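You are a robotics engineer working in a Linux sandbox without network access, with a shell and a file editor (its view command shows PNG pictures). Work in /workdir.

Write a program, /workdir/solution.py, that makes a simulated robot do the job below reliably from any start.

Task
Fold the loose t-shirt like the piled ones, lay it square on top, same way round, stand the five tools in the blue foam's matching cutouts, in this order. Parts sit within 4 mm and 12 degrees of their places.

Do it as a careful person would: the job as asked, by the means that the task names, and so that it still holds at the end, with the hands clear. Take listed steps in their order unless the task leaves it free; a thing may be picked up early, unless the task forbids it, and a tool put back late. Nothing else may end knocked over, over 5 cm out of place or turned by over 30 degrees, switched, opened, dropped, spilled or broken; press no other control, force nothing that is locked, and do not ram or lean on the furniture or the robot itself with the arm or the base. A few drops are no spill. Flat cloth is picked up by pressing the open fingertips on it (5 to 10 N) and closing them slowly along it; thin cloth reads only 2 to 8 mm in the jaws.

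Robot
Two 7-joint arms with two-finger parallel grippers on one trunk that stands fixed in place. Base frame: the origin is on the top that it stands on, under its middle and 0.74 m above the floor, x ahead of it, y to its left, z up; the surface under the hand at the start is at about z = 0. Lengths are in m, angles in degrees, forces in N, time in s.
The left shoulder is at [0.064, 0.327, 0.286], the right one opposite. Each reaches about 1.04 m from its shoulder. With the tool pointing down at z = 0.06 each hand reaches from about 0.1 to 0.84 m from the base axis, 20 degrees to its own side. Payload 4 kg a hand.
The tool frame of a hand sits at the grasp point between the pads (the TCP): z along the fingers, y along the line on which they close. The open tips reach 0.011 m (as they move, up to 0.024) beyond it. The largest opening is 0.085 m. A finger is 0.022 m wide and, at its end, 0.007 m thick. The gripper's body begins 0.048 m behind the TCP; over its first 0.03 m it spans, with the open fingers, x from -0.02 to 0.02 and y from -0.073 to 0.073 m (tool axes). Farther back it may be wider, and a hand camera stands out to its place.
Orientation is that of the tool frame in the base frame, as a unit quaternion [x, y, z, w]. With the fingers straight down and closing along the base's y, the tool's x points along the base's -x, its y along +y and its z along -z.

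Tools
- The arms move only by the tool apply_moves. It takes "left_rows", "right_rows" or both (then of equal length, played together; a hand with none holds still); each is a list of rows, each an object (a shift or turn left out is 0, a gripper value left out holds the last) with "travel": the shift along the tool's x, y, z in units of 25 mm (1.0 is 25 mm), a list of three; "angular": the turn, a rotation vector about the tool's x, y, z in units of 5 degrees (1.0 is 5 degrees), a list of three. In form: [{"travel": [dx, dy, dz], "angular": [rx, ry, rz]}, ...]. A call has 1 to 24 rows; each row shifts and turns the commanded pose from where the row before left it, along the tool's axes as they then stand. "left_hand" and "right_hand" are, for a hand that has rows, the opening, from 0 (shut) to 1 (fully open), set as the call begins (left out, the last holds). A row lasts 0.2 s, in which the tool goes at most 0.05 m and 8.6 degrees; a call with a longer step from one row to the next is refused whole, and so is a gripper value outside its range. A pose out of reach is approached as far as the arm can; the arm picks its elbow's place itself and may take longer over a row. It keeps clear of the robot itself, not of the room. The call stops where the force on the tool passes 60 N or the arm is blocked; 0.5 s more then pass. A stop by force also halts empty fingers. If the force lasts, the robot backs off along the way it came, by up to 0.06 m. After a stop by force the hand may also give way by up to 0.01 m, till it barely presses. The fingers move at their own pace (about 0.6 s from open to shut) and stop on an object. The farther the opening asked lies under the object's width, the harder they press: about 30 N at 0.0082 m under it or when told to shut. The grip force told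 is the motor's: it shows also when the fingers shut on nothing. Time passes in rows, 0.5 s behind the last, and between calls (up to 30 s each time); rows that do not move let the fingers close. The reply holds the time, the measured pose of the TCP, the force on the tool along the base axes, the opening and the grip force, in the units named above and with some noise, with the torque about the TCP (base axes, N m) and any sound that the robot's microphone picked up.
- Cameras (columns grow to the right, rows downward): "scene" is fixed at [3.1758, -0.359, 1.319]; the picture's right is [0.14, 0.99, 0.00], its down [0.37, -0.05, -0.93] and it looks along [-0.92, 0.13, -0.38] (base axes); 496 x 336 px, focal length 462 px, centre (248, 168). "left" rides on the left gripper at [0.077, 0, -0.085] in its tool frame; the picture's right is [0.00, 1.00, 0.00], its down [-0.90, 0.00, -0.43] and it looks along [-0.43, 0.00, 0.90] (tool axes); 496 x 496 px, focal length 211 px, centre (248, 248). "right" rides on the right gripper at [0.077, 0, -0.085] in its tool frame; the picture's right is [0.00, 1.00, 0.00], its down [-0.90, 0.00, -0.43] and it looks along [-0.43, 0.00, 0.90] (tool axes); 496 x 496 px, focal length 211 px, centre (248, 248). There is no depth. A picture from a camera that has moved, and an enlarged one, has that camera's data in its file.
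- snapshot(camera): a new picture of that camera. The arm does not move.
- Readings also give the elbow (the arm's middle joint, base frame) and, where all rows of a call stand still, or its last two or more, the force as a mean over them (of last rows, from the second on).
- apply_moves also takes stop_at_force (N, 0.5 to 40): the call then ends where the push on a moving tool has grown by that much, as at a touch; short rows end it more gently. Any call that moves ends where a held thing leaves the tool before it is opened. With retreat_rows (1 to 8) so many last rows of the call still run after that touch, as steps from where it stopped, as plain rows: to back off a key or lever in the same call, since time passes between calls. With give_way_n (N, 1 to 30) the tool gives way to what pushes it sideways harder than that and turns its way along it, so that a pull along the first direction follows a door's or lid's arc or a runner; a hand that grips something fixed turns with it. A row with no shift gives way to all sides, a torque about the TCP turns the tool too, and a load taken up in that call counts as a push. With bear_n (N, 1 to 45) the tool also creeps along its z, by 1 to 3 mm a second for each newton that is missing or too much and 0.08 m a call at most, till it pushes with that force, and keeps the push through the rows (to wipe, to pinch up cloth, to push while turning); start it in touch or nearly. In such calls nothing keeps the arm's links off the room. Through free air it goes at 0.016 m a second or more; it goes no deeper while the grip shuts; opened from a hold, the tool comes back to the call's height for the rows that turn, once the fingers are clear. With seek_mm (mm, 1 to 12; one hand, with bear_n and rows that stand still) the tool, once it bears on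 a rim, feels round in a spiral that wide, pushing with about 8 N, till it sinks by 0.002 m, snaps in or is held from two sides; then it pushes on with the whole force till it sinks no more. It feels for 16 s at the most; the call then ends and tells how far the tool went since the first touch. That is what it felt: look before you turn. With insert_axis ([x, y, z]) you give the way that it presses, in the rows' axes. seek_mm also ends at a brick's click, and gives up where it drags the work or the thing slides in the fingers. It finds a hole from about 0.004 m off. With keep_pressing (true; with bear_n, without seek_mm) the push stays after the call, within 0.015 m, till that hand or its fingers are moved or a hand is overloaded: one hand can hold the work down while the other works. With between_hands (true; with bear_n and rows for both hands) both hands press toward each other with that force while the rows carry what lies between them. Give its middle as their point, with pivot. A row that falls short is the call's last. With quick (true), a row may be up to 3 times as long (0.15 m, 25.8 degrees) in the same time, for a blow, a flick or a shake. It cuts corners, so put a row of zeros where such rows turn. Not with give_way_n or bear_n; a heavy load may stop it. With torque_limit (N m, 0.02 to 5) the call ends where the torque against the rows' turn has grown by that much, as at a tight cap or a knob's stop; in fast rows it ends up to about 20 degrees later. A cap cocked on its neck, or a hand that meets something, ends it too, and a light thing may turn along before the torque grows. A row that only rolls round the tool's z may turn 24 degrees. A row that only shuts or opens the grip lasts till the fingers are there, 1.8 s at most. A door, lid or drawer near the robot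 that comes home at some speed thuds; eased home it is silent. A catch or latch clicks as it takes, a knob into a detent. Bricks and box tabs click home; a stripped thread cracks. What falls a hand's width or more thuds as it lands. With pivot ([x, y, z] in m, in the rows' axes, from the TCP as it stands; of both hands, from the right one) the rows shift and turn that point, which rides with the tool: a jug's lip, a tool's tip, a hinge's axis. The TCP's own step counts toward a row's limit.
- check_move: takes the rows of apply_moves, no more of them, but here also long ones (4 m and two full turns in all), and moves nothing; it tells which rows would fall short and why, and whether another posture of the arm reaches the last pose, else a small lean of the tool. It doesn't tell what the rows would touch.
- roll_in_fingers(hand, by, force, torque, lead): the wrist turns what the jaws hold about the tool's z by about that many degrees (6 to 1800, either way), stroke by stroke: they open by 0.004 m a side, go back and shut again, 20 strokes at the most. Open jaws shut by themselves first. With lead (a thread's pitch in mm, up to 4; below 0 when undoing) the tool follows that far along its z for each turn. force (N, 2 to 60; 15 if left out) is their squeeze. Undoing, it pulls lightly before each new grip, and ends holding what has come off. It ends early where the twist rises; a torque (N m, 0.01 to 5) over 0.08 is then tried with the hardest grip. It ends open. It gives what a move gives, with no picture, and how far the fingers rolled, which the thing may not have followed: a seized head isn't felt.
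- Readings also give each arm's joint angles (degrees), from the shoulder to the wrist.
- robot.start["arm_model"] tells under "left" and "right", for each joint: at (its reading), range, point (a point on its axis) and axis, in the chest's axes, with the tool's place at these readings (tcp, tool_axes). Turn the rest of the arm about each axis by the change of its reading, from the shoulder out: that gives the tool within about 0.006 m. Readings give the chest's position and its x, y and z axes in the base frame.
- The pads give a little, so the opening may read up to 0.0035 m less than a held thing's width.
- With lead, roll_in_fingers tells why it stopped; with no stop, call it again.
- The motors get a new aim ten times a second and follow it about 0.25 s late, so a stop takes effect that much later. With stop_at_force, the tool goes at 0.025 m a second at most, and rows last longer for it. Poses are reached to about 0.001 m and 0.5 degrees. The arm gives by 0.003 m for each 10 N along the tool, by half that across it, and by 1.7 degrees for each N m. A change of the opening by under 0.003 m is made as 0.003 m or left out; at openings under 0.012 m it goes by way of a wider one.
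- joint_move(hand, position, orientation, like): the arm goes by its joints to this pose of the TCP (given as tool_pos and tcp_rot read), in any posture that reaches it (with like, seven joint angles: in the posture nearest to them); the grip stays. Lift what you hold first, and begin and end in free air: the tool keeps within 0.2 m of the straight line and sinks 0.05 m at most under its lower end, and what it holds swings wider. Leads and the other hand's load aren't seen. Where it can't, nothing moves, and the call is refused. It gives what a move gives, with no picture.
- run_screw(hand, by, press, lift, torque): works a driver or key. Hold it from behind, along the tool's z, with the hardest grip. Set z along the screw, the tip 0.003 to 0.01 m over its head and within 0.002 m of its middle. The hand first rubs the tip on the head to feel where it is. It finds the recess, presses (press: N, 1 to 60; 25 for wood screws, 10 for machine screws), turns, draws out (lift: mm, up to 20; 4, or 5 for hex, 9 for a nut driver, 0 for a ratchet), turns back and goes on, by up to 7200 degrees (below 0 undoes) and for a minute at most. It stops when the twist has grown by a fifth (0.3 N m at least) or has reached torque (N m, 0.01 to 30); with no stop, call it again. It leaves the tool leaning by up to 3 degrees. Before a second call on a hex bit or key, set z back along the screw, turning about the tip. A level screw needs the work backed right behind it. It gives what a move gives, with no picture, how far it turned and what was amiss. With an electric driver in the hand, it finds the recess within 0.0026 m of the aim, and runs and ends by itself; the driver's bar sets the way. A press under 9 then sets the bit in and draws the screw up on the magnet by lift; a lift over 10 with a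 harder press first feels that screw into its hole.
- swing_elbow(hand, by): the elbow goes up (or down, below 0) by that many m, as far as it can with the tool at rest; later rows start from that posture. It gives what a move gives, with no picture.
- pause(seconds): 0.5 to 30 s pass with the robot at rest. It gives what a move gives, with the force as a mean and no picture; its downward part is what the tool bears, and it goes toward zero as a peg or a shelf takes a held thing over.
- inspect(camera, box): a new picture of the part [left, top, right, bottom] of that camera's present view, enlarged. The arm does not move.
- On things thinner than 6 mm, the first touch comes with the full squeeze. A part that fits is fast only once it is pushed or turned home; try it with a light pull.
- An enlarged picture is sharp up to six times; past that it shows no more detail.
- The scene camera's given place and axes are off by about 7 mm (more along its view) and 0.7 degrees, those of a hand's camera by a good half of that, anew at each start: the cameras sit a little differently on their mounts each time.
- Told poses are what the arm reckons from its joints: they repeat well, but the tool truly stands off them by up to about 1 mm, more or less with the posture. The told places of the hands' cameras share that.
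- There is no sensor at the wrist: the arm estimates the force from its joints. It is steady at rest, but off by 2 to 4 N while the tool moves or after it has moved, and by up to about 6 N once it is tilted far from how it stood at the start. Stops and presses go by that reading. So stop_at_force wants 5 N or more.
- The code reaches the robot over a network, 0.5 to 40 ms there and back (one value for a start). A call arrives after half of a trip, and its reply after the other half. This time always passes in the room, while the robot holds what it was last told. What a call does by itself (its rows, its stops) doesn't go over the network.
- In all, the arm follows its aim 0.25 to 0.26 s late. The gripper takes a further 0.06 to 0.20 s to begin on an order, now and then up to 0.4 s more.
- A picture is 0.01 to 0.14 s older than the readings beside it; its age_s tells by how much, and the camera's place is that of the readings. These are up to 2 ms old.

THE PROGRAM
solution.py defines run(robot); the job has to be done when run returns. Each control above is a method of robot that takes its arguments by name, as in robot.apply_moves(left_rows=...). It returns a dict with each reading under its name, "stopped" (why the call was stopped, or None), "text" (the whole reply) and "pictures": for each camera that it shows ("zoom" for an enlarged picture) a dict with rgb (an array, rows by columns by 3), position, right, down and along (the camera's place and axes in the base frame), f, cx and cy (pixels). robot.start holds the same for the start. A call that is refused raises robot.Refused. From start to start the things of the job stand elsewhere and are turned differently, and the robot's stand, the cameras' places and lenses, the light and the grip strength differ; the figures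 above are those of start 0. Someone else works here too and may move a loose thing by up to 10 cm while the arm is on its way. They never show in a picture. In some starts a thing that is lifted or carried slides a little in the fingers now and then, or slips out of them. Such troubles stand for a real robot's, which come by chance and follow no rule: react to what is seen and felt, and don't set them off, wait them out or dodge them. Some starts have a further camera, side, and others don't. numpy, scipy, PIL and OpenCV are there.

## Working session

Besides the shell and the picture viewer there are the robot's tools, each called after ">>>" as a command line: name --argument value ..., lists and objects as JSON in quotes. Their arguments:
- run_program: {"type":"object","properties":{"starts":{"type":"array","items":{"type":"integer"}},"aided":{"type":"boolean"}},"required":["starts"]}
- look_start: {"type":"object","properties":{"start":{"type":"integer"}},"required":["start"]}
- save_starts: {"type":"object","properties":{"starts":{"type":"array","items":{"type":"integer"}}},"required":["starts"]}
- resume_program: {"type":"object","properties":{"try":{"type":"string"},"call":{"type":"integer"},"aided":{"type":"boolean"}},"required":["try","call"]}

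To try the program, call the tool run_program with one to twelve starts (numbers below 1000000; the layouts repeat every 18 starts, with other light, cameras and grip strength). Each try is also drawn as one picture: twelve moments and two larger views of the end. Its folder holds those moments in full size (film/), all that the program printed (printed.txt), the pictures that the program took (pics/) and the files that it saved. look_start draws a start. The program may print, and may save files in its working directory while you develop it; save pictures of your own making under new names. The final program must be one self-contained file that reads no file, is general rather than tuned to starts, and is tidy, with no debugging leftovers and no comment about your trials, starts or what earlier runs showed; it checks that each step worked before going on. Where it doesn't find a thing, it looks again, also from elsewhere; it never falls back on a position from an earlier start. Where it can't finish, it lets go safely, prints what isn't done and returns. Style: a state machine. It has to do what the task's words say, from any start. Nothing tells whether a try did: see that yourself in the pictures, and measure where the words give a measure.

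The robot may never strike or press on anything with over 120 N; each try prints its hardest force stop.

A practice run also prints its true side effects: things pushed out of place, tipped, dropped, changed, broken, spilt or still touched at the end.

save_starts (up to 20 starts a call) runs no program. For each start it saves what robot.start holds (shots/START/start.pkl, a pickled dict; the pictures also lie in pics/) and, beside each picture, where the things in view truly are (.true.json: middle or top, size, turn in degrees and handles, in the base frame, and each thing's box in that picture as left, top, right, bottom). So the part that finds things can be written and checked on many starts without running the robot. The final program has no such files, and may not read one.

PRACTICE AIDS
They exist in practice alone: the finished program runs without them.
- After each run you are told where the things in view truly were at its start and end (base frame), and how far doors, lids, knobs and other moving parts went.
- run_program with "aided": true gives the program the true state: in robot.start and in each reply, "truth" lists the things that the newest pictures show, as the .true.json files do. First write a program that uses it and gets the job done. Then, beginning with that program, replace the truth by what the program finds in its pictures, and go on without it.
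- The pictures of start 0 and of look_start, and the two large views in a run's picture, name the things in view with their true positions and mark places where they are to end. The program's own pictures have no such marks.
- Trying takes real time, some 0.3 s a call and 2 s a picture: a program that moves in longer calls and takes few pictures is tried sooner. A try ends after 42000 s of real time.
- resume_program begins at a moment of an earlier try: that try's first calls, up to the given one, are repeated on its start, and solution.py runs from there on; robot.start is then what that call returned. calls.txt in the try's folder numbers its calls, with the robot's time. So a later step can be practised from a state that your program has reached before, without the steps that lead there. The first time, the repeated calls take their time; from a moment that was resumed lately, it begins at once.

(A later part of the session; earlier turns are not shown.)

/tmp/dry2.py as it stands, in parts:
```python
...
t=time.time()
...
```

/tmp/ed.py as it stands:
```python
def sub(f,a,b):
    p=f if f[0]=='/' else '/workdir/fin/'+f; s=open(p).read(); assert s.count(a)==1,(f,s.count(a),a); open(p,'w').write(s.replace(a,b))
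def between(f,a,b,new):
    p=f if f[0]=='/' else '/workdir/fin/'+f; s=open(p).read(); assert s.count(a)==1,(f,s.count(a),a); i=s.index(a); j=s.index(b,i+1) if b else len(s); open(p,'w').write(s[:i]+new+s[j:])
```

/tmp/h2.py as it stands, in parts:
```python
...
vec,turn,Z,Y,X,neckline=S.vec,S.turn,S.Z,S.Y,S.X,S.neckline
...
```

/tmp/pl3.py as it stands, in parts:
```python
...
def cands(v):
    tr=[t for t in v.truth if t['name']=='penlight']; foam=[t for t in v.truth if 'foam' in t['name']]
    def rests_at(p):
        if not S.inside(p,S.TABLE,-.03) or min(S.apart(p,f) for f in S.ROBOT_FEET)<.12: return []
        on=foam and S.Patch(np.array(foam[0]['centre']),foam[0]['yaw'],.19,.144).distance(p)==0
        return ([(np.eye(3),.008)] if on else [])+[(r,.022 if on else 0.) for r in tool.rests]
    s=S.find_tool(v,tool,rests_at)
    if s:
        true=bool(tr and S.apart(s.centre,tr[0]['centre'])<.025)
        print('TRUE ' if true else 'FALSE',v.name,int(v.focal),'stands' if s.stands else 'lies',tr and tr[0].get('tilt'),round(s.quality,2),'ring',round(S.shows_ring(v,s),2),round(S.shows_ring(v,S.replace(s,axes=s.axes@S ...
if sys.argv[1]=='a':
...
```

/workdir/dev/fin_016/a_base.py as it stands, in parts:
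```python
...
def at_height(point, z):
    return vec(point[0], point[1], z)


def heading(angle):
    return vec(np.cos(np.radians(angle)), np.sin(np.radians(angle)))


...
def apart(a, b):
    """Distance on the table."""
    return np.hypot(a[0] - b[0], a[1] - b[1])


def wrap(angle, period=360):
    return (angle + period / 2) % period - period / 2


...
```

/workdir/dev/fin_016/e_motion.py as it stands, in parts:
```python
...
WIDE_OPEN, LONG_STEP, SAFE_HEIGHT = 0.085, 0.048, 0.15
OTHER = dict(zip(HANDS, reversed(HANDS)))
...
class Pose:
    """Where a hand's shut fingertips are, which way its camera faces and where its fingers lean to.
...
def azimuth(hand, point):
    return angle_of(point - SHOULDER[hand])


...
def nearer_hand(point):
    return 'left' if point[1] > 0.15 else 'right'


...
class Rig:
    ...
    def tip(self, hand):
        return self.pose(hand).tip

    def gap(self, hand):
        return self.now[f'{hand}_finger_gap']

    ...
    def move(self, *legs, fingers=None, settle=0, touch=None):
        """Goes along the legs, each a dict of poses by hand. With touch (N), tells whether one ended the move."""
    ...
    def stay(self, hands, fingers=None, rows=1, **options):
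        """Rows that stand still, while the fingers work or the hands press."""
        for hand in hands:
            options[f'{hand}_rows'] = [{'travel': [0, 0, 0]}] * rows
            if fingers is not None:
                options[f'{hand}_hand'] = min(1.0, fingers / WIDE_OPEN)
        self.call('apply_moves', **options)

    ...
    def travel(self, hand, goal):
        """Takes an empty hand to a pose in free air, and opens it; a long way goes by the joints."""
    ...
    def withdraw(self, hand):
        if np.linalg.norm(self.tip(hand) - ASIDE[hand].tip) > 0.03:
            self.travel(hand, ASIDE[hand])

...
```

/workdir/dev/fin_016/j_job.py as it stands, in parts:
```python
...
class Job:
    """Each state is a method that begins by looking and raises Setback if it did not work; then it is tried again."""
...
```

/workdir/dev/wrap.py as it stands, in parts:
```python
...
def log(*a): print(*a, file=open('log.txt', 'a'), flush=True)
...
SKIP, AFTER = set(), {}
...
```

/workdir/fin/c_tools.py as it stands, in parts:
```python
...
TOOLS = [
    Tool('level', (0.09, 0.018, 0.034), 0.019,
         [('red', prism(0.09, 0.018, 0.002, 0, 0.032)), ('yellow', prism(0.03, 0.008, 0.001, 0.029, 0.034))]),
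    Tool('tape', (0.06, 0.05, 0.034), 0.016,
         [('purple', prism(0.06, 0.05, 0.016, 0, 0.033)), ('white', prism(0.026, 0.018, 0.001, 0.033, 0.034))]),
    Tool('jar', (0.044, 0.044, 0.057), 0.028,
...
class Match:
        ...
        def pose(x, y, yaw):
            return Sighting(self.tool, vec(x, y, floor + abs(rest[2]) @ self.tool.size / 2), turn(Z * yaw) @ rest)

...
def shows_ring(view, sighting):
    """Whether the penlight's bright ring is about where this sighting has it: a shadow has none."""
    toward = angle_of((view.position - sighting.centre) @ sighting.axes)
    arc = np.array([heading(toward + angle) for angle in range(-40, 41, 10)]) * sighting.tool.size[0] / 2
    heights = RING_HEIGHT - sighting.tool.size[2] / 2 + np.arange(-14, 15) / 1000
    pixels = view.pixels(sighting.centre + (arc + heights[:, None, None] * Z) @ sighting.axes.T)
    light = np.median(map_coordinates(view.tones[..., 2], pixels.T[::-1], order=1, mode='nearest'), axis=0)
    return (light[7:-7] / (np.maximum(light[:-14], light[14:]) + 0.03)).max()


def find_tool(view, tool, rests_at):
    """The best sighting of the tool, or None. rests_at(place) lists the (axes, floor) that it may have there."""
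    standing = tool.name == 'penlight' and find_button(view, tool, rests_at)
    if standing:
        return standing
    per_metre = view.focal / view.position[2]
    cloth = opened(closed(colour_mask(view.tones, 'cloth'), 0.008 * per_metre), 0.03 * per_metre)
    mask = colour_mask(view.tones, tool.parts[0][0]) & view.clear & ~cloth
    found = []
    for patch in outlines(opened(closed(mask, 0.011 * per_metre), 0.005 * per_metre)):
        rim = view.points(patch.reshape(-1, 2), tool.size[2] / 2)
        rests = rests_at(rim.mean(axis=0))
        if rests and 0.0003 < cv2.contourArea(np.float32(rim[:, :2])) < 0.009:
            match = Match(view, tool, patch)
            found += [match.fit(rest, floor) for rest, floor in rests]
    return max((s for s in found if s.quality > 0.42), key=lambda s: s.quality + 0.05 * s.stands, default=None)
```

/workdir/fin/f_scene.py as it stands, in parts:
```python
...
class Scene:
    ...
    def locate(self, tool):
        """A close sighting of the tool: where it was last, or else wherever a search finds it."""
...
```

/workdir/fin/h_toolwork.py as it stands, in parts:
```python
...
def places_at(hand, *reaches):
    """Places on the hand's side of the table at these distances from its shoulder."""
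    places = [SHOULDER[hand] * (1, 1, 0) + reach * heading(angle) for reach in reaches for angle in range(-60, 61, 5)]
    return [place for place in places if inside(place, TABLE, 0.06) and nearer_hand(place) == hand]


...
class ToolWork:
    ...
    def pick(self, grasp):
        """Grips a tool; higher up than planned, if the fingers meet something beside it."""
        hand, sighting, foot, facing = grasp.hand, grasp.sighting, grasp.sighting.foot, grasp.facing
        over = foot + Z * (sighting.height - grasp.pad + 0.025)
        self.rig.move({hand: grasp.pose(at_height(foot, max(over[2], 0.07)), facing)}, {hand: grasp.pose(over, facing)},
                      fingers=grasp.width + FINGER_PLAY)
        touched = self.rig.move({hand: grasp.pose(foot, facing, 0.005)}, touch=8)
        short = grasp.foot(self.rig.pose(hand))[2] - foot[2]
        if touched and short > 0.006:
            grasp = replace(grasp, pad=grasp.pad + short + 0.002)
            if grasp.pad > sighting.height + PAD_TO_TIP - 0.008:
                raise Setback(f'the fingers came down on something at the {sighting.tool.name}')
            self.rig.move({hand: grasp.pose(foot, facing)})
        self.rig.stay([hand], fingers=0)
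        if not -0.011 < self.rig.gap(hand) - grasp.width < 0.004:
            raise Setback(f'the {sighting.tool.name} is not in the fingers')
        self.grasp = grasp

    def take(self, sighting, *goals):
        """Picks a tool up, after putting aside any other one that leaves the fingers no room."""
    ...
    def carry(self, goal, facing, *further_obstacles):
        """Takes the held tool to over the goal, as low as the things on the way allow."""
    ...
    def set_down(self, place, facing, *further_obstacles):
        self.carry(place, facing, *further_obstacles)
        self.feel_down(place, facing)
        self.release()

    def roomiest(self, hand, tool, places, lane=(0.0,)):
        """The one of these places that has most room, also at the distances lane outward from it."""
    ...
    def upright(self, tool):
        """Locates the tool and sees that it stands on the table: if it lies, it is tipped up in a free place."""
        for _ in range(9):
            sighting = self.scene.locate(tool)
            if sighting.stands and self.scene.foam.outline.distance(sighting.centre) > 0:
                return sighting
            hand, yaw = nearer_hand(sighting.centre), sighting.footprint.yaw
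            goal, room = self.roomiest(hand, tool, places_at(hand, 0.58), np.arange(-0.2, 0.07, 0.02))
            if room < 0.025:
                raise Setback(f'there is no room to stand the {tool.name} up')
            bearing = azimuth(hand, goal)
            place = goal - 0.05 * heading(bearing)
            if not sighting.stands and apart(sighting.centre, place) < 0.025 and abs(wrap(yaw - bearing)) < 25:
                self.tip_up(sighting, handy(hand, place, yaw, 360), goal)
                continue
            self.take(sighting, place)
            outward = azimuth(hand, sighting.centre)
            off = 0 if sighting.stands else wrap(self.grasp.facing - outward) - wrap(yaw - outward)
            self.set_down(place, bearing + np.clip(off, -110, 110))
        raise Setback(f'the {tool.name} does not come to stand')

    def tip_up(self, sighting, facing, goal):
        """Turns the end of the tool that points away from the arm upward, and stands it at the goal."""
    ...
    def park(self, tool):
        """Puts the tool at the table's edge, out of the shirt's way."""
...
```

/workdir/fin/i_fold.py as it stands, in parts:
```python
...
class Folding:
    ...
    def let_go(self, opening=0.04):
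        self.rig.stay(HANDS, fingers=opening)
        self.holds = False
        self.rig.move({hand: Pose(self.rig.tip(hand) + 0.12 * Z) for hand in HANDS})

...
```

```bash
cd /tmp; cat > e22.py <<'E'
from ed import *
sub('c_tools.py','''    return (light[7:-7] / (np.maximum(light[:-14], light[14:]) + 0.03)).max()
''','''    return (light[7:-7] > 1.6 * np.maximum(light[:-14], light[14:]) + 0.05).any()
''')
sub('c_tools.py','''    return max((s for s in found if s.quality > 0.42), key=lambda s: s.quality + 0.05 * s.stands, default=None)
''','''    if tool.name == 'penlight':
        found += [replace(s, axes=s.axes @ turn(180 * X)) for s in found if not s.stands]
        found = [s for s in found if s.quality > 0.3 and shows_ring(view, s)]
    else:
        found = [s for s in found if s.quality > 0.42]
    return max(found, key=lambda s: s.quality + 0.05 * s.stands, default=None)
''')
sub('h_toolwork.py','''        over = foot + Z * (sighting.height - grasp.pad + 0.025)
''','''        if apart(self.rig.tip(hand), foot) > 0.12:
            self.rig.withdraw(OTHER[hand])
            self.rig.travel(hand, grasp.pose(at_height(foot, SAFE_HEIGHT), facing))
        over = foot + Z * (sighting.height - grasp.pad + 0.025)
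''')
between('h_toolwork.py','            if not sighting.stands and apart(sighting.centre, place)','            self.set_down(place, bearing + np.clip','''            top_first = abs(sighting.axes[:, 2] @ heading(yaw)) > 0.9       # else either end may be turned up
            askew = wrap(yaw - bearing, 360 if top_first else 180)
            if not sighting.stands and apart(sighting.centre, place) < 0.025 and abs(askew) < 25:
                self.tip_up(sighting, bearing + askew, goal)
                continue
            self.take(sighting, place)
            outward = azimuth(hand, sighting.centre)
            off = wrap(self.grasp.facing - outward) - wrap(yaw - outward) if top_first else 0
''')
E
python3 e22.py; cat > /workdir/dev/x3.py <<'E'
SKIP.update(['spread','halve','lay_on_pile','check_fold','fetch_pile','return_pile','clear_foam','return_foam','park_tools'])
PLAN = {0: [('level', 90)], 1: [('level', -90)], 2: [('level', 0)], 3: [('tape', 90)], 4: [('tape', 0)], 5: [('jar', 0)], 6: [('padlock', 90)], 7: [('padlock', 0)],
        9: [('penlight', 0)], 15: [('penlight', 90)], 13: [('jar', 90), ('padlock', -90)], 14: [('level', 90), ('penlight', -90)]}
def variant(key): D['topple'] = PLAN.get(key, [])
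def topple(job):
    tw, rig = job.tools, job.rig
    job.park_tools_really()
    for name, side in D['topple']:
        try:
            tool = [t for t in TOOLS if t.name == name][0]; s = job.scene.locate(tool); hand = nearer_hand(s.centre)
            place, _ = tw.roomiest(hand, tool, places_at(hand, .55), np.arange(-.15, .08, .02)); b = azimuth(hand, place)
            tw.take(s, place); tw.carry(place, b + side)
            z = .06 if side else .05
            rig.move({hand: Pose(at_height(place, .09), b + side, 0 * Z)}, {hand: Pose(at_height(place, .09), b + side, 62 * heading(b))}, {hand: Pose(at_height(place, z), b + side, 62 * heading(b), .02)})
            tw.grasp = None; job.scene.sightings[name].centre = at_height(place, s.centre[2])
            rig.stay([hand], fingers=rig.gap(hand) + .015)
            with suppress(Setback): rig.move({hand: Pose(at_height(place - .08 * heading(b), z + .03), b + side, 62 * heading(b))})
            rig.move({hand: Pose(at_height(place - .05 * heading(b), .2))}); log('   TOPPLED', name)
        except Setback as e: log('   topple failed', e); job.let_go()
def park_really(self):
    for tool in TOOLS:
        with suppress(Setback):
            if nearer_hand(self.scene.sightings[tool.name].centre) in [nearer_hand(self.scene.sightings[n].centre) for n, _ in D['topple']]: self.tools.park(tool)
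        self.let_go()
Job.park_tools_really = park_really
AFTER['survey'] = topple
E
cd /workdir; python3 dev/mk2.py wrap.py x3.py; python3 dev/names.py; cd /tmp; sed -i "s/round(S.shows_ring(v,s),2),round(S.shows_ring(v,S.replace(s,axes=s.axes@S.turn(180\*S.X))),2)/S.shows_ring(v,s)/" pl3.py; python3 pl3.py a; timeout 500 python3 dry2.py 2>&1 | grep -v "!!" | cut -c1-150 | tail -32
```

```text
undefined set()
unused {'retire', 'return_pile', 'watch', 'clear_foam', 'return_foam', 'fetch_pile', 'park_tools', 'stand_tools', 'check_fold', 'survey'}
TRUE  014_2/v293r 391 lies 90 0.72 ring True button False
TRUE  015_7/v393r 527 lies 90 0.67 ring True button False
TRUE  016_1/v556r 474 lies 93 0.48 ring True button False
TRUE  016_1/v574r 661 lies 93 0.55 ring True button False
TRUE  016_1/v717r 370 lies 93 0.42 ring True button False
TRUE  016_1/v732r 590 lies 114 0.58 ring True button False
TRUE  016_1/v744r 600 lies 93 0.65 ring True button False
TRUE  016_1/v765r 661 lies 93 0.6 ring True button False
  release [ 0.364   0.1042 -0.006 ] 55 [ 62.  49.  12.  89. -13.  44.  11.]
  pick penlight right tilt -30 facing 55 [0.364  0.1042 0.0155] 55
  release [ 0.3927  0.1451 -0.006 ] 55 [ 53.  60.  -2. 132.  -0. -71.   2.]
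  pick penlight right tilt 0 facing 55 [0.3927 0.1451 0.036 ] 55
  release [ 0.3191 -0.1166  0.002 ] -11 [ 42.  28.   3. 126.  -3.  26. -46.]
  pick padlock right tilt 0 facing 91 [ 0.358 -0.182  0.041] -89
  release [ 0.4942 -0.026  -0.006 ] 145 [ 29.  49. -10.  88.  11.  44. 101.]
  pick padlock right tilt 0 facing -35 [ 0.4942 -0.026   0.019 ] -35
  release [ 0.4942 -0.026  -0.006 ] 35 [ 28.  49. -12.  88.  13.  44. -10.]
  pick padlock right tilt -30 facing 35 [ 0.4942 -0.026   0.019 ] 35
  release [ 0.5351  0.0027 -0.006 ] 35 [ 37.  59.   3. 132.   1. -71.  -2.]
  pick padlock right tilt 0 facing 35 [0.5351 0.0027 0.038 ] 35
  release [ 0.356  -0.1644  0.002 ] 90 [ 27.  31.  -3. 126.   4.  23.  57.]
  pick level left tilt 0 facing 120 [0.5   0.6   0.009] -60
  release [ 0.4942  0.634  -0.006 ] 35 [-41.  49. -10.  88.  11.  44.  -8.]
  pick level left tilt -30 facing 35 [0.4942 0.634  0.009 ] -145
  release [ 0.5351  0.6627 -0.006 ] 35 [-33.  58.   3. 132.   1. -70.  -2.]
  pick level left tilt 0 facing 125 [0.5351 0.6627 0.045 ] 125
  release [ 0.4942  0.634  -0.006 ] 35 [-41.  47.  -9.  87.   9.  47.  -7.]
  pick level left tilt -30 facing 35 [0.4942 0.634  0.045 ] 35
  release [ 0.5351  0.6627 -0.006 ] 35 [-34.  63.   1. 131.   0. -73.  -1.]
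  pick level left tilt 0 facing 35 [0.5351 0.6627 0.017 ] 35
  release [ 0.3556 -0.0696  0.002 ] -90 [50. 44. -5. 95.  5. 41. 32.]
  pick jar left tilt 0 facing 50 [0.4   0.9   0.022] -130
  release [ 0.4942  0.634  -0.006 ] -75 [-43.  49. -13.  88.  14.  44.  99.]
  pick jar left tilt 0 facing 105 [0.4942 0.634  0.022 ] 105
  release [ 0.4942  0.634  -0.006 ] 35 [-42.  49. -12.  88.  13.  44. -10.]
  pick jar left tilt -30 facing 35 [0.4942 0.634  0.022 ] 35
  release [ 0.5351  0.6627 -0.006 ] 35 [-33.  61.   3. 131.   1. -72.  -2.]
  pick jar left tilt 0 facing 35 [0.5351 0.6627 0.0285] 35
  release [ 0.2776 -0.1596  0.002 ] -96 [63. 47. -5. 86.  5. 48. 26.]
5.230636835098267
```

```bash
cd /workdir; ls; ls fin dev; wc -l fin/*.py solution.py; cat dev/x3.py
```

```text
dev
fin
pics
runs
shots
solution.py
start0
v
dev:
e1.py
e2.py
e3.py
e4.py
e5.py
e6.py
e7.py
fake.py
fin_015
fin_016
lib0.py
mk.py
mk2.py
mont.py
names.py
sh.py
td.py
vis.py
wrap.py
x1.py
x2.py
x3.py

fin:
a_base.py
b_view.py
c_tools.py
d_cloth.py
e_motion.py
f_scene.py
g_push.py
h_toolwork.py
i_fold.py
j_job.py
    89 fin/a_base.py
   227 fin/b_view.py
   184 fin/c_tools.py
   113 fin/d_cloth.py
   210 fin/e_motion.py
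   147 fin/f_scene.py
   131 fin/g_push.py
   330 fin/h_toolwork.py
   177 fin/i_fold.py
   127 fin/j_job.py
  1845 solution.py
  3580 total
SKIP.update(['spread','halve','lay_on_pile','check_fold','fetch_pile','return_pile','clear_foam','return_foam','park_tools'])
PLAN = {0: [('level', 90)], 1: [('level', -90)], 2: [('level', 0)], 3: [('tape', 90)], 4: [('tape', 0)], 5: [('jar', 0)], 6: [('padlock', 90)], 7: [('padlock', 0)],
        9: [('penlight', 0)], 15: [('penlight', 90)], 13: [('jar', 90), ('padlock', -90)], 14: [('level', 90), ('penlight', -90)]}
def variant(key): D['topple'] = PLAN.get(key, [])
def topple(job):
    tw, rig = job.tools, job.rig
    job.park_tools_really()
    for name, side in D['topple']:
        try:
            tool = [t for t in TOOLS if t.name == name][0]; s = job.scene.locate(tool); hand = nearer_hand(s.centre)
            place, _ = tw.roomiest(hand, tool, places_at(hand, .55), np.arange(-.15, .08, .02)); b = azimuth(hand, place)
            tw.take(s, place); tw.carry(place, b + side)
            z = .06 if side else .05
            rig.move({hand: Pose(at_height(place, .09), b + side, 0 * Z)}, {hand: Pose(at_height(place, .09), b + side, 62 * heading(b))}, {hand: Pose(at_height(place, z), b + side, 62 * heading(b), .02)})
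            tw.grasp = None; job.scene.sightings[name].centre = at_height(place, s.centre[2])
            rig.stay([hand], fingers=rig.gap(hand) + .015)
            with suppress(Setback): rig.move({hand: Pose(at_height(place - .08 * heading(b), z + .03), b + side, 62 * heading(b))})
            rig.move({hand: Pose(at_height(place - .05 * heading(b), .2))}); log('   TOPPLED', name)
        except Setback as e: log('   topple failed', e); job.let_go()
def park_really(self):
    for tool in TOOLS:
        with suppress(Setback):
            if nearer_hand(self.scene.sightings[tool.name].centre) in [nearer_hand(self.scene.sightings[n].centre) for n, _ in D['topple']]: self.tools.park(tool)
        self.let_go()
Job.park_tools_really = park_really
AFTER['survey'] = topple
```

>>> run_program --starts '[0,1,2,3,4,5,6,7,9,13,14,15]' --aided true

```text
start 0: the program ran to its end; ended at 448 s after 323 calls; force stops 0; side effects: none; picture: runs/018_start0/film.png
truly, at the start (base frame, m): crew t-shirt middle [0.321, 0.264, 0.014], its own corners (two of the hem, then the upper outer ends) [[0.545, 0.089, 0.002], [0.534, 0.462, 0.002], [0.201, 0.527, 0.009], [0.228, 0.046, 0.002]], the middle of its top edge [0.18, 0.267, 0.002], 43% lying open; earplug jar middle [0.512, -0.211, 0.029], turned -73.0 degrees; pocket tape middle [0.372, -0.279, 0.017], turned -153.0 degrees; pocket level middle [0.533, 0.0, 0.017], turned -116.0 degrees; lockout padlock middle [0.523, 0.572, 0.038], turned -47.0 degrees; penlight middle [0.568, 0.453, 0.036], turned -56.0 degrees; tool foam middle [0.31, -0.105, 0.011], turned 90.0 degrees
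truly, at the end (base frame, m): crew t-shirt middle [0.321, 0.264, 0.014], its own corners (two of the hem, then the upper outer ends) [[0.545, 0.089, 0.002], [0.534, 0.462, 0.002], [0.201, 0.527, 0.009], [0.228, 0.046, 0.002]], the middle of its top edge [0.18, 0.267, 0.002], 43% lying open; earplug jar middle [0.276, -0.159, 0.037], turned -48.0 degrees; pocket tape middle [0.277, -0.058, 0.025], turned -90.0 degrees; pocket level middle [0.356, -0.069, 0.025], turned -90.0 degrees; lockout padlock middle [0.354, -0.164, 0.046], turned -90.0 degrees; penlight middle [0.317, -0.115, 0.044], turned -170.0 degrees; folded crew t-shirt middle [0.273, 0.726, 0.029], turned 94.0 degrees; folded crew t-shirt middle [0.269, 0.729, 0.009], turned 92.0 degrees; tool foam middle [0.31, -0.105, 0.011], turned 90.0 degrees
stand_tools: the level is not in the fingers
Done.

start 1: the program ran to its end; ended at 1213 s after 680 calls; force stops 0; side effects: ck level is still touched; picture: runs/018_start1/film.png
truly, at the start (base frame, m): crew t-shirt middle [0.29, 0.254, 0.014], its own corners (two of the hem, then the upper outer ends) [[0.511, 0.074, 0.002], [0.508, 0.447, 0.002], [0.176, 0.519, 0.009], [0.19, 0.04, 0.002]], the middle of its top edge [0.15, 0.26, 0.002], 43% lying open; earplug jar middle [0.517, 0.015, 0.029], turned 106.0 degrees; pocket tape middle [0.437, -0.173, 0.017], turned -29.0 degrees; pocket level middle [0.53, -0.127, 0.017], turned 63.0 degrees; lockout padlock middle [0.52, 0.694, 0.038], turned 84.0 degrees; penlight middle [0.449, 0.565, 0.036], turned -87.0 degrees; tool foam middle [0.31, -0.105, 0.011], turned 90.0 degrees; folded crew t-shirt middle [0.184, 0.75, 0.029], turned 107.0 degrees; folded crew t-shirt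 middle [0.18, 0.757, 0.009], turned 105.0 degrees
truly, at the end (base frame, m): crew t-shirt middle [0.29, 0.254, 0.014], its own corners (two of the hem, then the upper outer ends) [[0.511, 0.074, 0.002], [0.508, 0.447, 0.002], [0.176, 0.519, 0.009], [0.19, 0.04, 0.002]], the middle of its top edge [0.15, 0.26, 0.002], 43% lying open; earplug jar middle [0.276, -0.16, 0.037], turned 78.0 degrees; pocket tape middle [0.279, -0.06, 0.025], turned 90.0 degrees; pocket level middle [0.494, -0.027, 0.045], turned 128.0 degrees; lockout padlock middle [0.355, -0.165, 0.046], turned -90.0 degrees; penlight middle [0.318, -0.118, 0.044], turned 153.0 degrees; tool foam middle [0.31, -0.106, 0.011], turned 90.0 degrees; folded crew t-shirt middle [0.184, 0.75, 0.029], turned 107.0 degrees; folded crew t-shirt middle [0.18, 0.757, 0.009], turned 105.0 degrees
stand_tools: stopped in row 5 (right hand): the held thing left the tool; the commanded pose is now the measured one
stand_tools: the level does not come to stand
stand_tools: the level does not come to stand
stand_tools: the level does not come to stand
CRASH ^^^^^^^^^^^^^^^^^
  File "solution.py", line 1746, in _logged_call
    if D['n'] > 680: raise RuntimeError('call limit')
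                     ^^^^^^^^^^^^^^^^^^^^^^^^^^^^^^^^
RuntimeError: call limit

start 2: the program ran to its end; ended at 396 s after 287 calls; force stops 0; side effects: none; picture: runs/018_start2/film.png
truly, at the start (base frame, m): crew t-shirt middle [0.338, 0.243, 0.014], its own corners (two of the hem, then the upper outer ends) [[0.576, 0.086, 0.002], [0.536, 0.457, 0.002], [0.199, 0.496, 0.009], [0.261, 0.02, 0.002]], the middle of its top edge [0.198, 0.236, 0.002], 42% lying open; earplug jar middle [0.432, 0.041, 0.029], turned -61.0 degrees; pocket tape middle [0.505, -0.123, 0.017], turned -89.0 degrees; pocket level middle [0.526, -0.241, 0.017], turned 159.0 degrees; lockout padlock middle [0.531, 0.742, 0.038], turned 140.0 degrees; penlight middle [0.559, 0.681, 0.036], turned -115.0 degrees; tool foam middle [0.31, -0.105, 0.011], turned 90.0 degrees
truly, at the end (base frame, m): crew t-shirt middle [0.338, 0.243, 0.014], its own corners (two of the hem, then the upper outer ends) [[0.576, 0.086, 0.002], [0.536, 0.457, 0.002], [0.199, 0.496, 0.009], [0.261, 0.02, 0.002]], the middle of its top edge [0.198, 0.236, 0.002], 42% lying open; earplug jar middle [0.276, -0.16, 0.037], turned -118.0 degrees; pocket tape middle [0.278, -0.06, 0.025], turned -90.0 degrees; pocket level middle [0.355, -0.069, 0.025], turned -91.0 degrees; lockout padlock middle [0.355, -0.165, 0.046], turned 90.0 degrees; penlight middle [0.318, -0.117, 0.044], turned 159.0 degrees; folded crew t-shirt middle [0.283, 0.768, 0.029], turned 89.0 degrees; folded crew t-shirt middle [0.277, 0.778, 0.009], turned 86.0 degrees; tool foam middle [0.31, -0.105, 0.011], turned 90.0 degrees
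Done.

start 3: the program ran to its end; ended at 486 s after 350 calls; force stops 0; side effects: none; picture: runs/018_start3/film.png
truly, at the start (base frame, m): crew t-shirt middle [0.305, 0.265, 0.014], its own corners (two of the hem, then the upper outer ends) [[0.529, 0.09, 0.002], [0.519, 0.462, 0.002], [0.186, 0.528, 0.009], [0.21, 0.049, 0.002]], the middle of its top edge [0.165, 0.269, 0.002], 43% lying open; earplug jar middle [0.505, -0.003, 0.029], turned -124.0 degrees; pocket tape middle [0.441, -0.139, 0.017], turned -144.0 degrees; pocket level middle [0.491, -0.251, 0.017], turned -78.0 degrees; lockout padlock middle [0.526, 0.75, 0.038], turned 37.0 degrees; penlight middle [0.553, 0.56, 0.036], turned -159.0 degrees; tool foam middle [0.31, -0.105, 0.011], turned 90.0 degrees; folded crew t-shirt middle [0.252, 0.723, 0.029], turned 97.0 degrees; folded crew t-shirt middle [0.248, 0.724, 0.009], turned 94.0 degrees
truly, at the end (base frame, m): crew t-shirt middle [0.305, 0.265, 0.014], its own corners (two of the hem, then the upper outer ends) [[0.529, 0.09, 0.002], [0.519, 0.462, 0.002], [0.186, 0.528, 0.009], [0.21, 0.049, 0.002]], the middle of its top edge [0.165, 0.269, 0.002], 43% lying open; earplug jar middle [0.276, -0.161, 0.037], turned -125.0 degrees; pocket tape middle [0.279, -0.06, 0.025], turned 90.0 degrees; pocket level middle [0.356, -0.071, 0.025], turned 90.0 degrees; lockout padlock middle [0.355, -0.164, 0.046], turned -91.0 degrees; penlight middle [0.319, -0.116, 0.044], turned 176.0 degrees; folded crew t-shirt middle [0.252, 0.723, 0.029], turned 97.0 degrees; folded crew t-shirt middle [0.248, 0.724, 0.009], turned 94.0 degrees; tool foam middle [0.31, -0.105, 0.011], turned 90.0 degrees
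stand_tools: the tape does not go into its cutout
Done.

start 4: the program ran to its end; ended at 1283 s after 680 calls; force stops 0; side effects: none; picture: runs/018_start4/film.png
truly, at the start (base frame, m): crew t-shirt middle [0.334, 0.236, 0.014], its own corners (two of the hem, then the upper outer ends) [[0.556, 0.059, 0.002], [0.55, 0.432, 0.002], [0.218, 0.501, 0.009], [0.237, 0.022, 0.002]], the middle of its top edge [0.194, 0.242, 0.002], 43% lying open; earplug jar middle [0.51, -0.178, 0.029], turned -92.0 degrees; pocket tape middle [0.521, 0.01, 0.017], turned 177.0 degrees; pocket level middle [0.471, -0.103, 0.017], turned 10.0 degrees; lockout padlock middle [0.549, 0.55, 0.038], turned -110.0 degrees; penlight middle [0.516, 0.757, 0.036], turned -87.0 degrees; tool foam middle [0.31, -0.105, 0.011], turned 90.0 degrees; folded crew t-shirt middle [0.25, 0.735, 0.029], turned 78.0 degrees; folded crew t-shirt middle [0.248, 0.741, 0.009], turned 75.0 degrees
truly, at the end (base frame, m): crew t-shirt middle [0.334, 0.236, 0.014], its own corners (two of the hem, then the upper outer ends) [[0.556, 0.059, 0.002], [0.55, 0.432, 0.002], [0.218, 0.501, 0.009], [0.237, 0.022, 0.002]], the middle of its top edge [0.194, 0.242, 0.002], 43% lying open; earplug jar middle [0.276, -0.159, 0.037], turned -72.0 degrees; pocket tape middle [0.493, -0.025, 0.03], turned -126.0 degrees; pocket level middle [0.356, -0.071, 0.025], turned 90.0 degrees; lockout padlock middle [0.354, -0.164, 0.046], turned 90.0 degrees; penlight middle [0.318, -0.115, 0.044], turned -121.0 degrees; tool foam middle [0.31, -0.105, 0.011], turned 90.0 degrees; folded crew t-shirt middle [0.25, 0.735, 0.029], turned 78.0 degrees; folded crew t-shirt middle [0.248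, 0.741, 0.009], turned 75.0 degrees
stand_tools: the tape does not come to stand
stand_tools: the tape does not come to stand
stand_tools: the tape does not come to stand
stand_tools: the tape does not come to stand
CRASH ^^^^^^^^^^^^^^^^^
  File "solution.py", line 1746, in _logged_call
    if D['n'] > 680: raise RuntimeError('call limit')
                     ^^^^^^^^^^^^^^^^^^^^^^^^^^^^^^^^
RuntimeError: call limit

start 5: the program ran to its end; ended at 498 s after 359 calls; force stops 0; side effects: none; picture: runs/018_start5/film.png
truly, at the start (base frame, m): crew t-shirt middle [0.321, 0.264, 0.014], its own corners (two of the hem, then the upper outer ends) [[0.545, 0.089, 0.002], [0.534, 0.462, 0.002], [0.201, 0.527, 0.009], [0.228, 0.046, 0.002]], the middle of its top edge [0.18, 0.267, 0.002], 43% lying open; earplug jar middle [0.509, 0.046, 0.029], turned 165.0 degrees; pocket tape middle [0.434, -0.096, 0.017], turned 10.0 degrees; pocket level middle [0.535, -0.142, 0.017], turned -92.0 degrees; lockout padlock middle [0.512, 0.694, 0.038], turned 173.0 degrees; penlight middle [0.485, 0.744, 0.036], turned 33.0 degrees; tool foam middle [0.31, -0.105, 0.011], turned 90.0 degrees; folded crew t-shirt middle [0.194, 0.744, 0.029], turned 90.0 degrees; folded crew t-shirt middle [0.188, 0.752, 0.009], turned 87.0 degrees
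truly, at the end (base frame, m): crew t-shirt middle [0.321, 0.264, 0.014], its own corners (two of the hem, then the upper outer ends) [[0.545, 0.089, 0.002], [0.534, 0.462, 0.002], [0.201, 0.527, 0.009], [0.228, 0.046, 0.002]], the middle of its top edge [0.18, 0.267, 0.002], 43% lying open; earplug jar middle [0.277, -0.159, 0.037], turned -109.0 degrees; pocket tape middle [0.279, -0.06, 0.025], turned 90.0 degrees; pocket level middle [0.354, -0.07, 0.025], turned -90.0 degrees; lockout padlock middle [0.355, -0.164, 0.046], turned 90.0 degrees; penlight middle [0.318, -0.118, 0.044], turned -61.0 degrees; tool foam middle [0.31, -0.105, 0.011], turned 90.0 degrees
stand_tools: the jar has moved
Done.

start 6: the program ran to its end; ended at 483 s after 361 calls; force stops 0; side effects: none; picture: runs/018_start6/film.png
truly, at the start (base frame, m): crew t-shirt middle [0.312, 0.27, 0.014], its own corners (two of the hem, then the upper outer ends) [[0.533, 0.091, 0.002], [0.529, 0.464, 0.002], [0.197, 0.535, 0.009], [0.213, 0.056, 0.002]], the middle of its top edge [0.171, 0.276, 0.002], 43% lying open; earplug jar middle [0.503, 0.014, 0.029], turned 85.0 degrees; pocket tape middle [0.472, -0.236, 0.017], turned -17.0 degrees; pocket level middle [0.507, -0.106, 0.017], turned -113.0 degrees; lockout padlock middle [0.527, 0.767, 0.038], turned 115.0 degrees; penlight middle [0.503, 0.633, 0.036], turned 178.0 degrees; tool foam middle [0.31, -0.105, 0.011], turned 90.0 degrees; folded crew t-shirt middle [0.254, 0.752, 0.029], turned 85.0 degrees; folded crew t-shirt middle [0.25, 0.766, 0.009], turned 82.0 degrees
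truly, at the end (base frame, m): crew t-shirt middle [0.312, 0.27, 0.014], its own corners (two of the hem, then the upper outer ends) [[0.533, 0.091, 0.002], [0.529, 0.464, 0.002], [0.197, 0.535, 0.009], [0.213, 0.056, 0.002]], the middle of its top edge [0.171, 0.276, 0.002], 43% lying open; earplug jar middle [0.276, -0.161, 0.037], turned 84.0 degrees; pocket tape middle [0.279, -0.059, 0.025], turned 90.0 degrees; pocket level middle [0.355, -0.07, 0.025], turned -90.0 degrees; lockout padlock middle [0.354, -0.165, 0.046], turned -90.0 degrees; penlight middle [0.316, -0.116, 0.044], turned 137.0 degrees; folded crew t-shirt middle [0.254, 0.752, 0.029], turned 85.0 degrees; folded crew t-shirt middle [0.25, 0.766, 0.009], turned 82.0 degrees; tool foam middle [0.31, -0.105, 0.011], turned 90.0 degrees
stand_tools: stopped in row 9 (right hand): the held thing left the tool; the commanded pose is now the measured one
stand_tools: stopped in row 6 (right hand): the held thing left the tool; the commanded pose is now the measured one
stand_tools: the level does not stand in its cutout
Done.

start 7: the program ran to its end; ended at 436 s after 319 calls; force stops 0; side effects: none; picture: runs/018_start7/film.png
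truly, at the start (base frame, m): crew t-shirt middle [0.296, 0.257, 0.014], its own corners (two of the hem, then the upper outer ends) [[0.525, 0.089, 0.002], [0.504, 0.461, 0.002], [0.17, 0.517, 0.009], [0.207, 0.039, 0.002]], the middle of its top edge [0.155, 0.257, 0.002], 42% lying open; earplug jar middle [0.428, -0.117, 0.029], turned 90.0 degrees; pocket tape middle [0.445, -0.213, 0.017], turned 85.0 degrees; pocket level middle [0.538, -0.21, 0.017], turned 75.0 degrees; lockout padlock middle [0.491, 0.652, 0.038], turned -177.0 degrees; penlight middle [0.526, 0.58, 0.036], turned -131.0 degrees; tool foam middle [0.31, -0.105, 0.011], turned 90.0 degrees
truly, at the end (base frame, m): crew t-shirt middle [0.296, 0.257, 0.014], its own corners (two of the hem, then the upper outer ends) [[0.525, 0.089, 0.002], [0.504, 0.461, 0.002], [0.17, 0.517, 0.009], [0.207, 0.039, 0.002]], the middle of its top edge [0.155, 0.257, 0.002], 42% lying open; earplug jar middle [0.276, -0.161, 0.037], turned 98.0 degrees; pocket tape middle [0.279, -0.059, 0.025], turned 90.0 degrees; pocket level middle [0.356, -0.07, 0.025], turned 90.0 degrees; lockout padlock middle [0.355, -0.165, 0.046], turned 90.0 degrees; penlight middle [0.319, -0.118, 0.044], turned 97.0 degrees; folded crew t-shirt middle [0.185, 0.75, 0.029], turned 80.0 degrees; folded crew t-shirt middle [0.183, 0.758, 0.009], turned 77.0 degrees; tool foam middle [0.31, -0.105, 0.011], turned 90.0 degrees
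stand_tools: stopped in row 11 (right hand): the held thing left the tool; the commanded pose is now the measured one
stand_tools: stopped in row 5 (right hand): the held thing left the tool; the commanded pose is now the measured one
Done.

start 9: the program ran to its end; ended at 518 s after 371 calls; force stops 0; side effects: none; picture: runs/018_start9/film.png
truly, at the start (base frame, m): crew t-shirt middle [0.355, 0.238, 0.014], its own corners (two of the hem, then the upper outer ends) [[0.583, 0.068, 0.002], [0.564, 0.44, 0.002], [0.23, 0.498, 0.009], [0.264, 0.02, 0.002]], the middle of its top edge [0.214, 0.239, 0.002], 43% lying open; earplug jar middle [0.466, -0.135, 0.029], turned -81.0 degrees; pocket tape middle [0.436, 0.02, 0.017], turned 53.0 degrees; pocket level middle [0.556, -0.048, 0.017], turned 32.0 degrees; lockout padlock middle [0.437, 0.489, 0.038], turned -10.0 degrees; penlight middle [0.566, 0.612, 0.036], turned -45.0 degrees; tool foam middle [0.31, -0.105, 0.011], turned 90.0 degrees
truly, at the end (base frame, m): crew t-shirt middle [0.355, 0.238, 0.014], its own corners (two of the hem, then the upper outer ends) [[0.583, 0.068, 0.002], [0.564, 0.44, 0.002], [0.23, 0.498, 0.009], [0.264, 0.02, 0.002]], the middle of its top edge [0.214, 0.239, 0.002], 43% lying open; earplug jar middle [0.276, -0.159, 0.037], turned -67.0 degrees; pocket tape middle [0.279, -0.059, 0.025], turned 90.0 degrees; pocket level middle [0.355, -0.069, 0.025], turned 91.0 degrees; lockout padlock middle [0.354, -0.163, 0.046], turned -90.0 degrees; penlight middle [0.319, -0.117, 0.044], turned 95.0 degrees; folded crew t-shirt middle [0.272, 0.755, 0.029], turned 95.0 degrees; folded crew t-shirt middle [0.267, 0.758, 0.009], turned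 92.0 degrees; tool foam middle [0.31, -0.104, 0.011], turned 90.0 degrees
stand_tools: the jar does not go into its cutout
stand_tools: the fingers came down on something at the penlight
stand_tools: the fingers came down on something at the penlight
Done.

start 13: the program ran to its end; ended at 571 s after 390 calls; force stops 0; side effects: none; picture: runs/018_start13/film.png
truly, at the start (base frame, m): crew t-shirt middle [0.321, 0.264, 0.014], its own corners (two of the hem, then the upper outer ends) [[0.545, 0.089, 0.002], [0.534, 0.462, 0.002], [0.201, 0.527, 0.009], [0.228, 0.047, 0.002]], the middle of its top edge [0.18, 0.267, 0.002], 43% lying open; earplug jar middle [0.526, -0.016, 0.029], turned -36.0 degrees; pocket tape middle [0.434, -0.145, 0.017], turned -72.0 degrees; pocket level middle [0.463, -0.017, 0.017], turned 82.0 degrees; lockout padlock middle [0.478, 0.505, 0.038], turned 67.0 degrees; penlight middle [0.552, 0.534, 0.036], turned 32.0 degrees; tool foam middle [0.31, -0.105, 0.011], turned 90.0 degrees
truly, at the end (base frame, m): crew t-shirt middle [0.321, 0.264, 0.014], its own corners (two of the hem, then the upper outer ends) [[0.545, 0.089, 0.002], [0.534, 0.462, 0.002], [0.201, 0.527, 0.009], [0.228, 0.047, 0.002]], the middle of its top edge [0.18, 0.267, 0.002], 43% lying open; earplug jar middle [0.277, -0.16, 0.037], turned 52.0 degrees; pocket tape middle [0.28, -0.059, 0.025], turned -89.0 degrees; pocket level middle [0.357, -0.068, 0.025], turned 90.0 degrees; lockout padlock middle [0.356, -0.165, 0.046], turned -90.0 degrees; penlight middle [0.319, -0.117, 0.044], turned 10.0 degrees; folded crew t-shirt middle [0.195, 0.729, 0.029], turned 101.0 degrees; folded crew t-shirt middle [0.19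, 0.729, 0.009], turned 98.0 degrees; tool foam middle [0.311, -0.105, 0.011], turned 90.0 degrees
stand_tools: stopped in row 17 (right hand): the held thing left the tool; the commanded pose is now the measured one
stand_tools: the penlight does not go into its cutout
Done.

start 14: the program ran to its end; ended at 1166 s after 680 calls; force stops 0; side effects: ck level is still touched; picture: runs/018_start14/film.png
truly, at the start (base frame, m): crew t-shirt middle [0.346, 0.255, 0.014], its own corners (two of the hem, then the upper outer ends) [[0.578, 0.09, 0.002], [0.552, 0.461, 0.002], [0.216, 0.513, 0.009], [0.261, 0.035, 0.002]], the middle of its top edge [0.206, 0.253, 0.002], 43% lying open; earplug jar middle [0.443, -0.061, 0.029], turned -67.0 degrees; pocket tape middle [0.507, -0.203, 0.017], turned 142.0 degrees; pocket level middle [0.33, -0.29, 0.017], turned 54.0 degrees; lockout padlock middle [0.547, 0.753, 0.038], turned -163.0 degrees; penlight middle [0.574, 0.635, 0.036], turned 110.0 degrees; tool foam middle [0.31, -0.105, 0.011], turned 90.0 degrees; folded crew t-shirt middle [0.275, 0.765, 0.029], turned 101.0 degrees; folded crew t-shirt middle [0.271, 0.765, 0.009], turned 98.0 degrees
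truly, at the end (base frame, m): crew t-shirt middle [0.346, 0.255, 0.014], its own corners (two of the hem, then the upper outer ends) [[0.578, 0.09, 0.002], [0.552, 0.461, 0.002], [0.216, 0.513, 0.009], [0.261, 0.035, 0.002]], the middle of its top edge [0.206, 0.253, 0.002], 43% lying open; earplug jar middle [0.276, -0.158, 0.037], turned -66.0 degrees; pocket tape middle [0.279, -0.06, 0.025], turned -90.0 degrees; pocket level middle [0.495, -0.026, 0.045], turned 70.0 degrees; lockout padlock middle [0.356, -0.163, 0.046], turned 90.0 degrees; penlight middle [0.319, -0.115, 0.044], turned -150.0 degrees; tool foam middle [0.31, -0.104, 0.011], turned 90.0 degrees; folded crew t-shirt middle [0.275, 0.765, 0.029], turned 101.0 degrees; folded crew t-shirt middle [0.271, 0.765, 0.009], turned 98.0 degrees
stand_tools: the level does not come to stand
stand_tools: the level does not come to stand
stand_tools: the level does not come to stand
CRASH ^^^^^^^^^^^^^^^^^
  File "solution.py", line 1746, in _logged_call
    if D['n'] > 680: raise RuntimeError('call limit')
                     ^^^^^^^^^^^^^^^^^^^^^^^^^^^^^^^^
RuntimeError: call limit

start 15: the program ran to its end; ended at 384 s after 264 calls; force stops 0; side effects: none; picture: runs/018_start15/film.png
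truly, at the start (base frame, m): crew t-shirt middle [0.321, 0.264, 0.014], its own corners (two of the hem, then the upper outer ends) [[0.545, 0.089, 0.002], [0.534, 0.462, 0.002], [0.201, 0.527, 0.009], [0.228, 0.046, 0.002]], the middle of its top edge [0.18, 0.267, 0.002], 43% lying open; earplug jar middle [0.478, 0.037, 0.029], turned 25.0 degrees; pocket tape middle [0.433, -0.186, 0.017], turned 179.0 degrees; pocket level middle [0.511, -0.125, 0.017], turned 100.0 degrees; lockout padlock middle [0.56, 0.813, 0.038], turned -114.0 degrees; penlight middle [0.461, 0.478, 0.036], turned 6.0 degrees; tool foam middle [0.31, -0.105, 0.011], turned 90.0 degrees
truly, at the end (base frame, m): crew t-shirt middle [0.321, 0.264, 0.014], its own corners (two of the hem, then the upper outer ends) [[0.545, 0.089, 0.002], [0.534, 0.462, 0.002], [0.201, 0.527, 0.009], [0.228, 0.046, 0.002]], the middle of its top edge [0.18, 0.267, 0.002], 43% lying open; earplug jar middle [0.275, -0.16, 0.037], turned -9.0 degrees; pocket tape middle [0.279, -0.06, 0.025], turned -91.0 degrees; pocket level middle [0.355, -0.07, 0.025], turned 90.0 degrees; lockout padlock middle [0.354, -0.165, 0.046], turned 90.0 degrees; penlight middle [0.319, -0.118, 0.044], turned 30.0 degrees; folded crew t-shirt middle [0.274, 0.745, 0.029], turned 104.0 degrees; folded crew t-shirt middle [0.27, 0.749, 0.009], turned 102.0 degrees; tool foam middle [0.31, -0.105, 0.011], turned 90.0 degrees
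Done.
```

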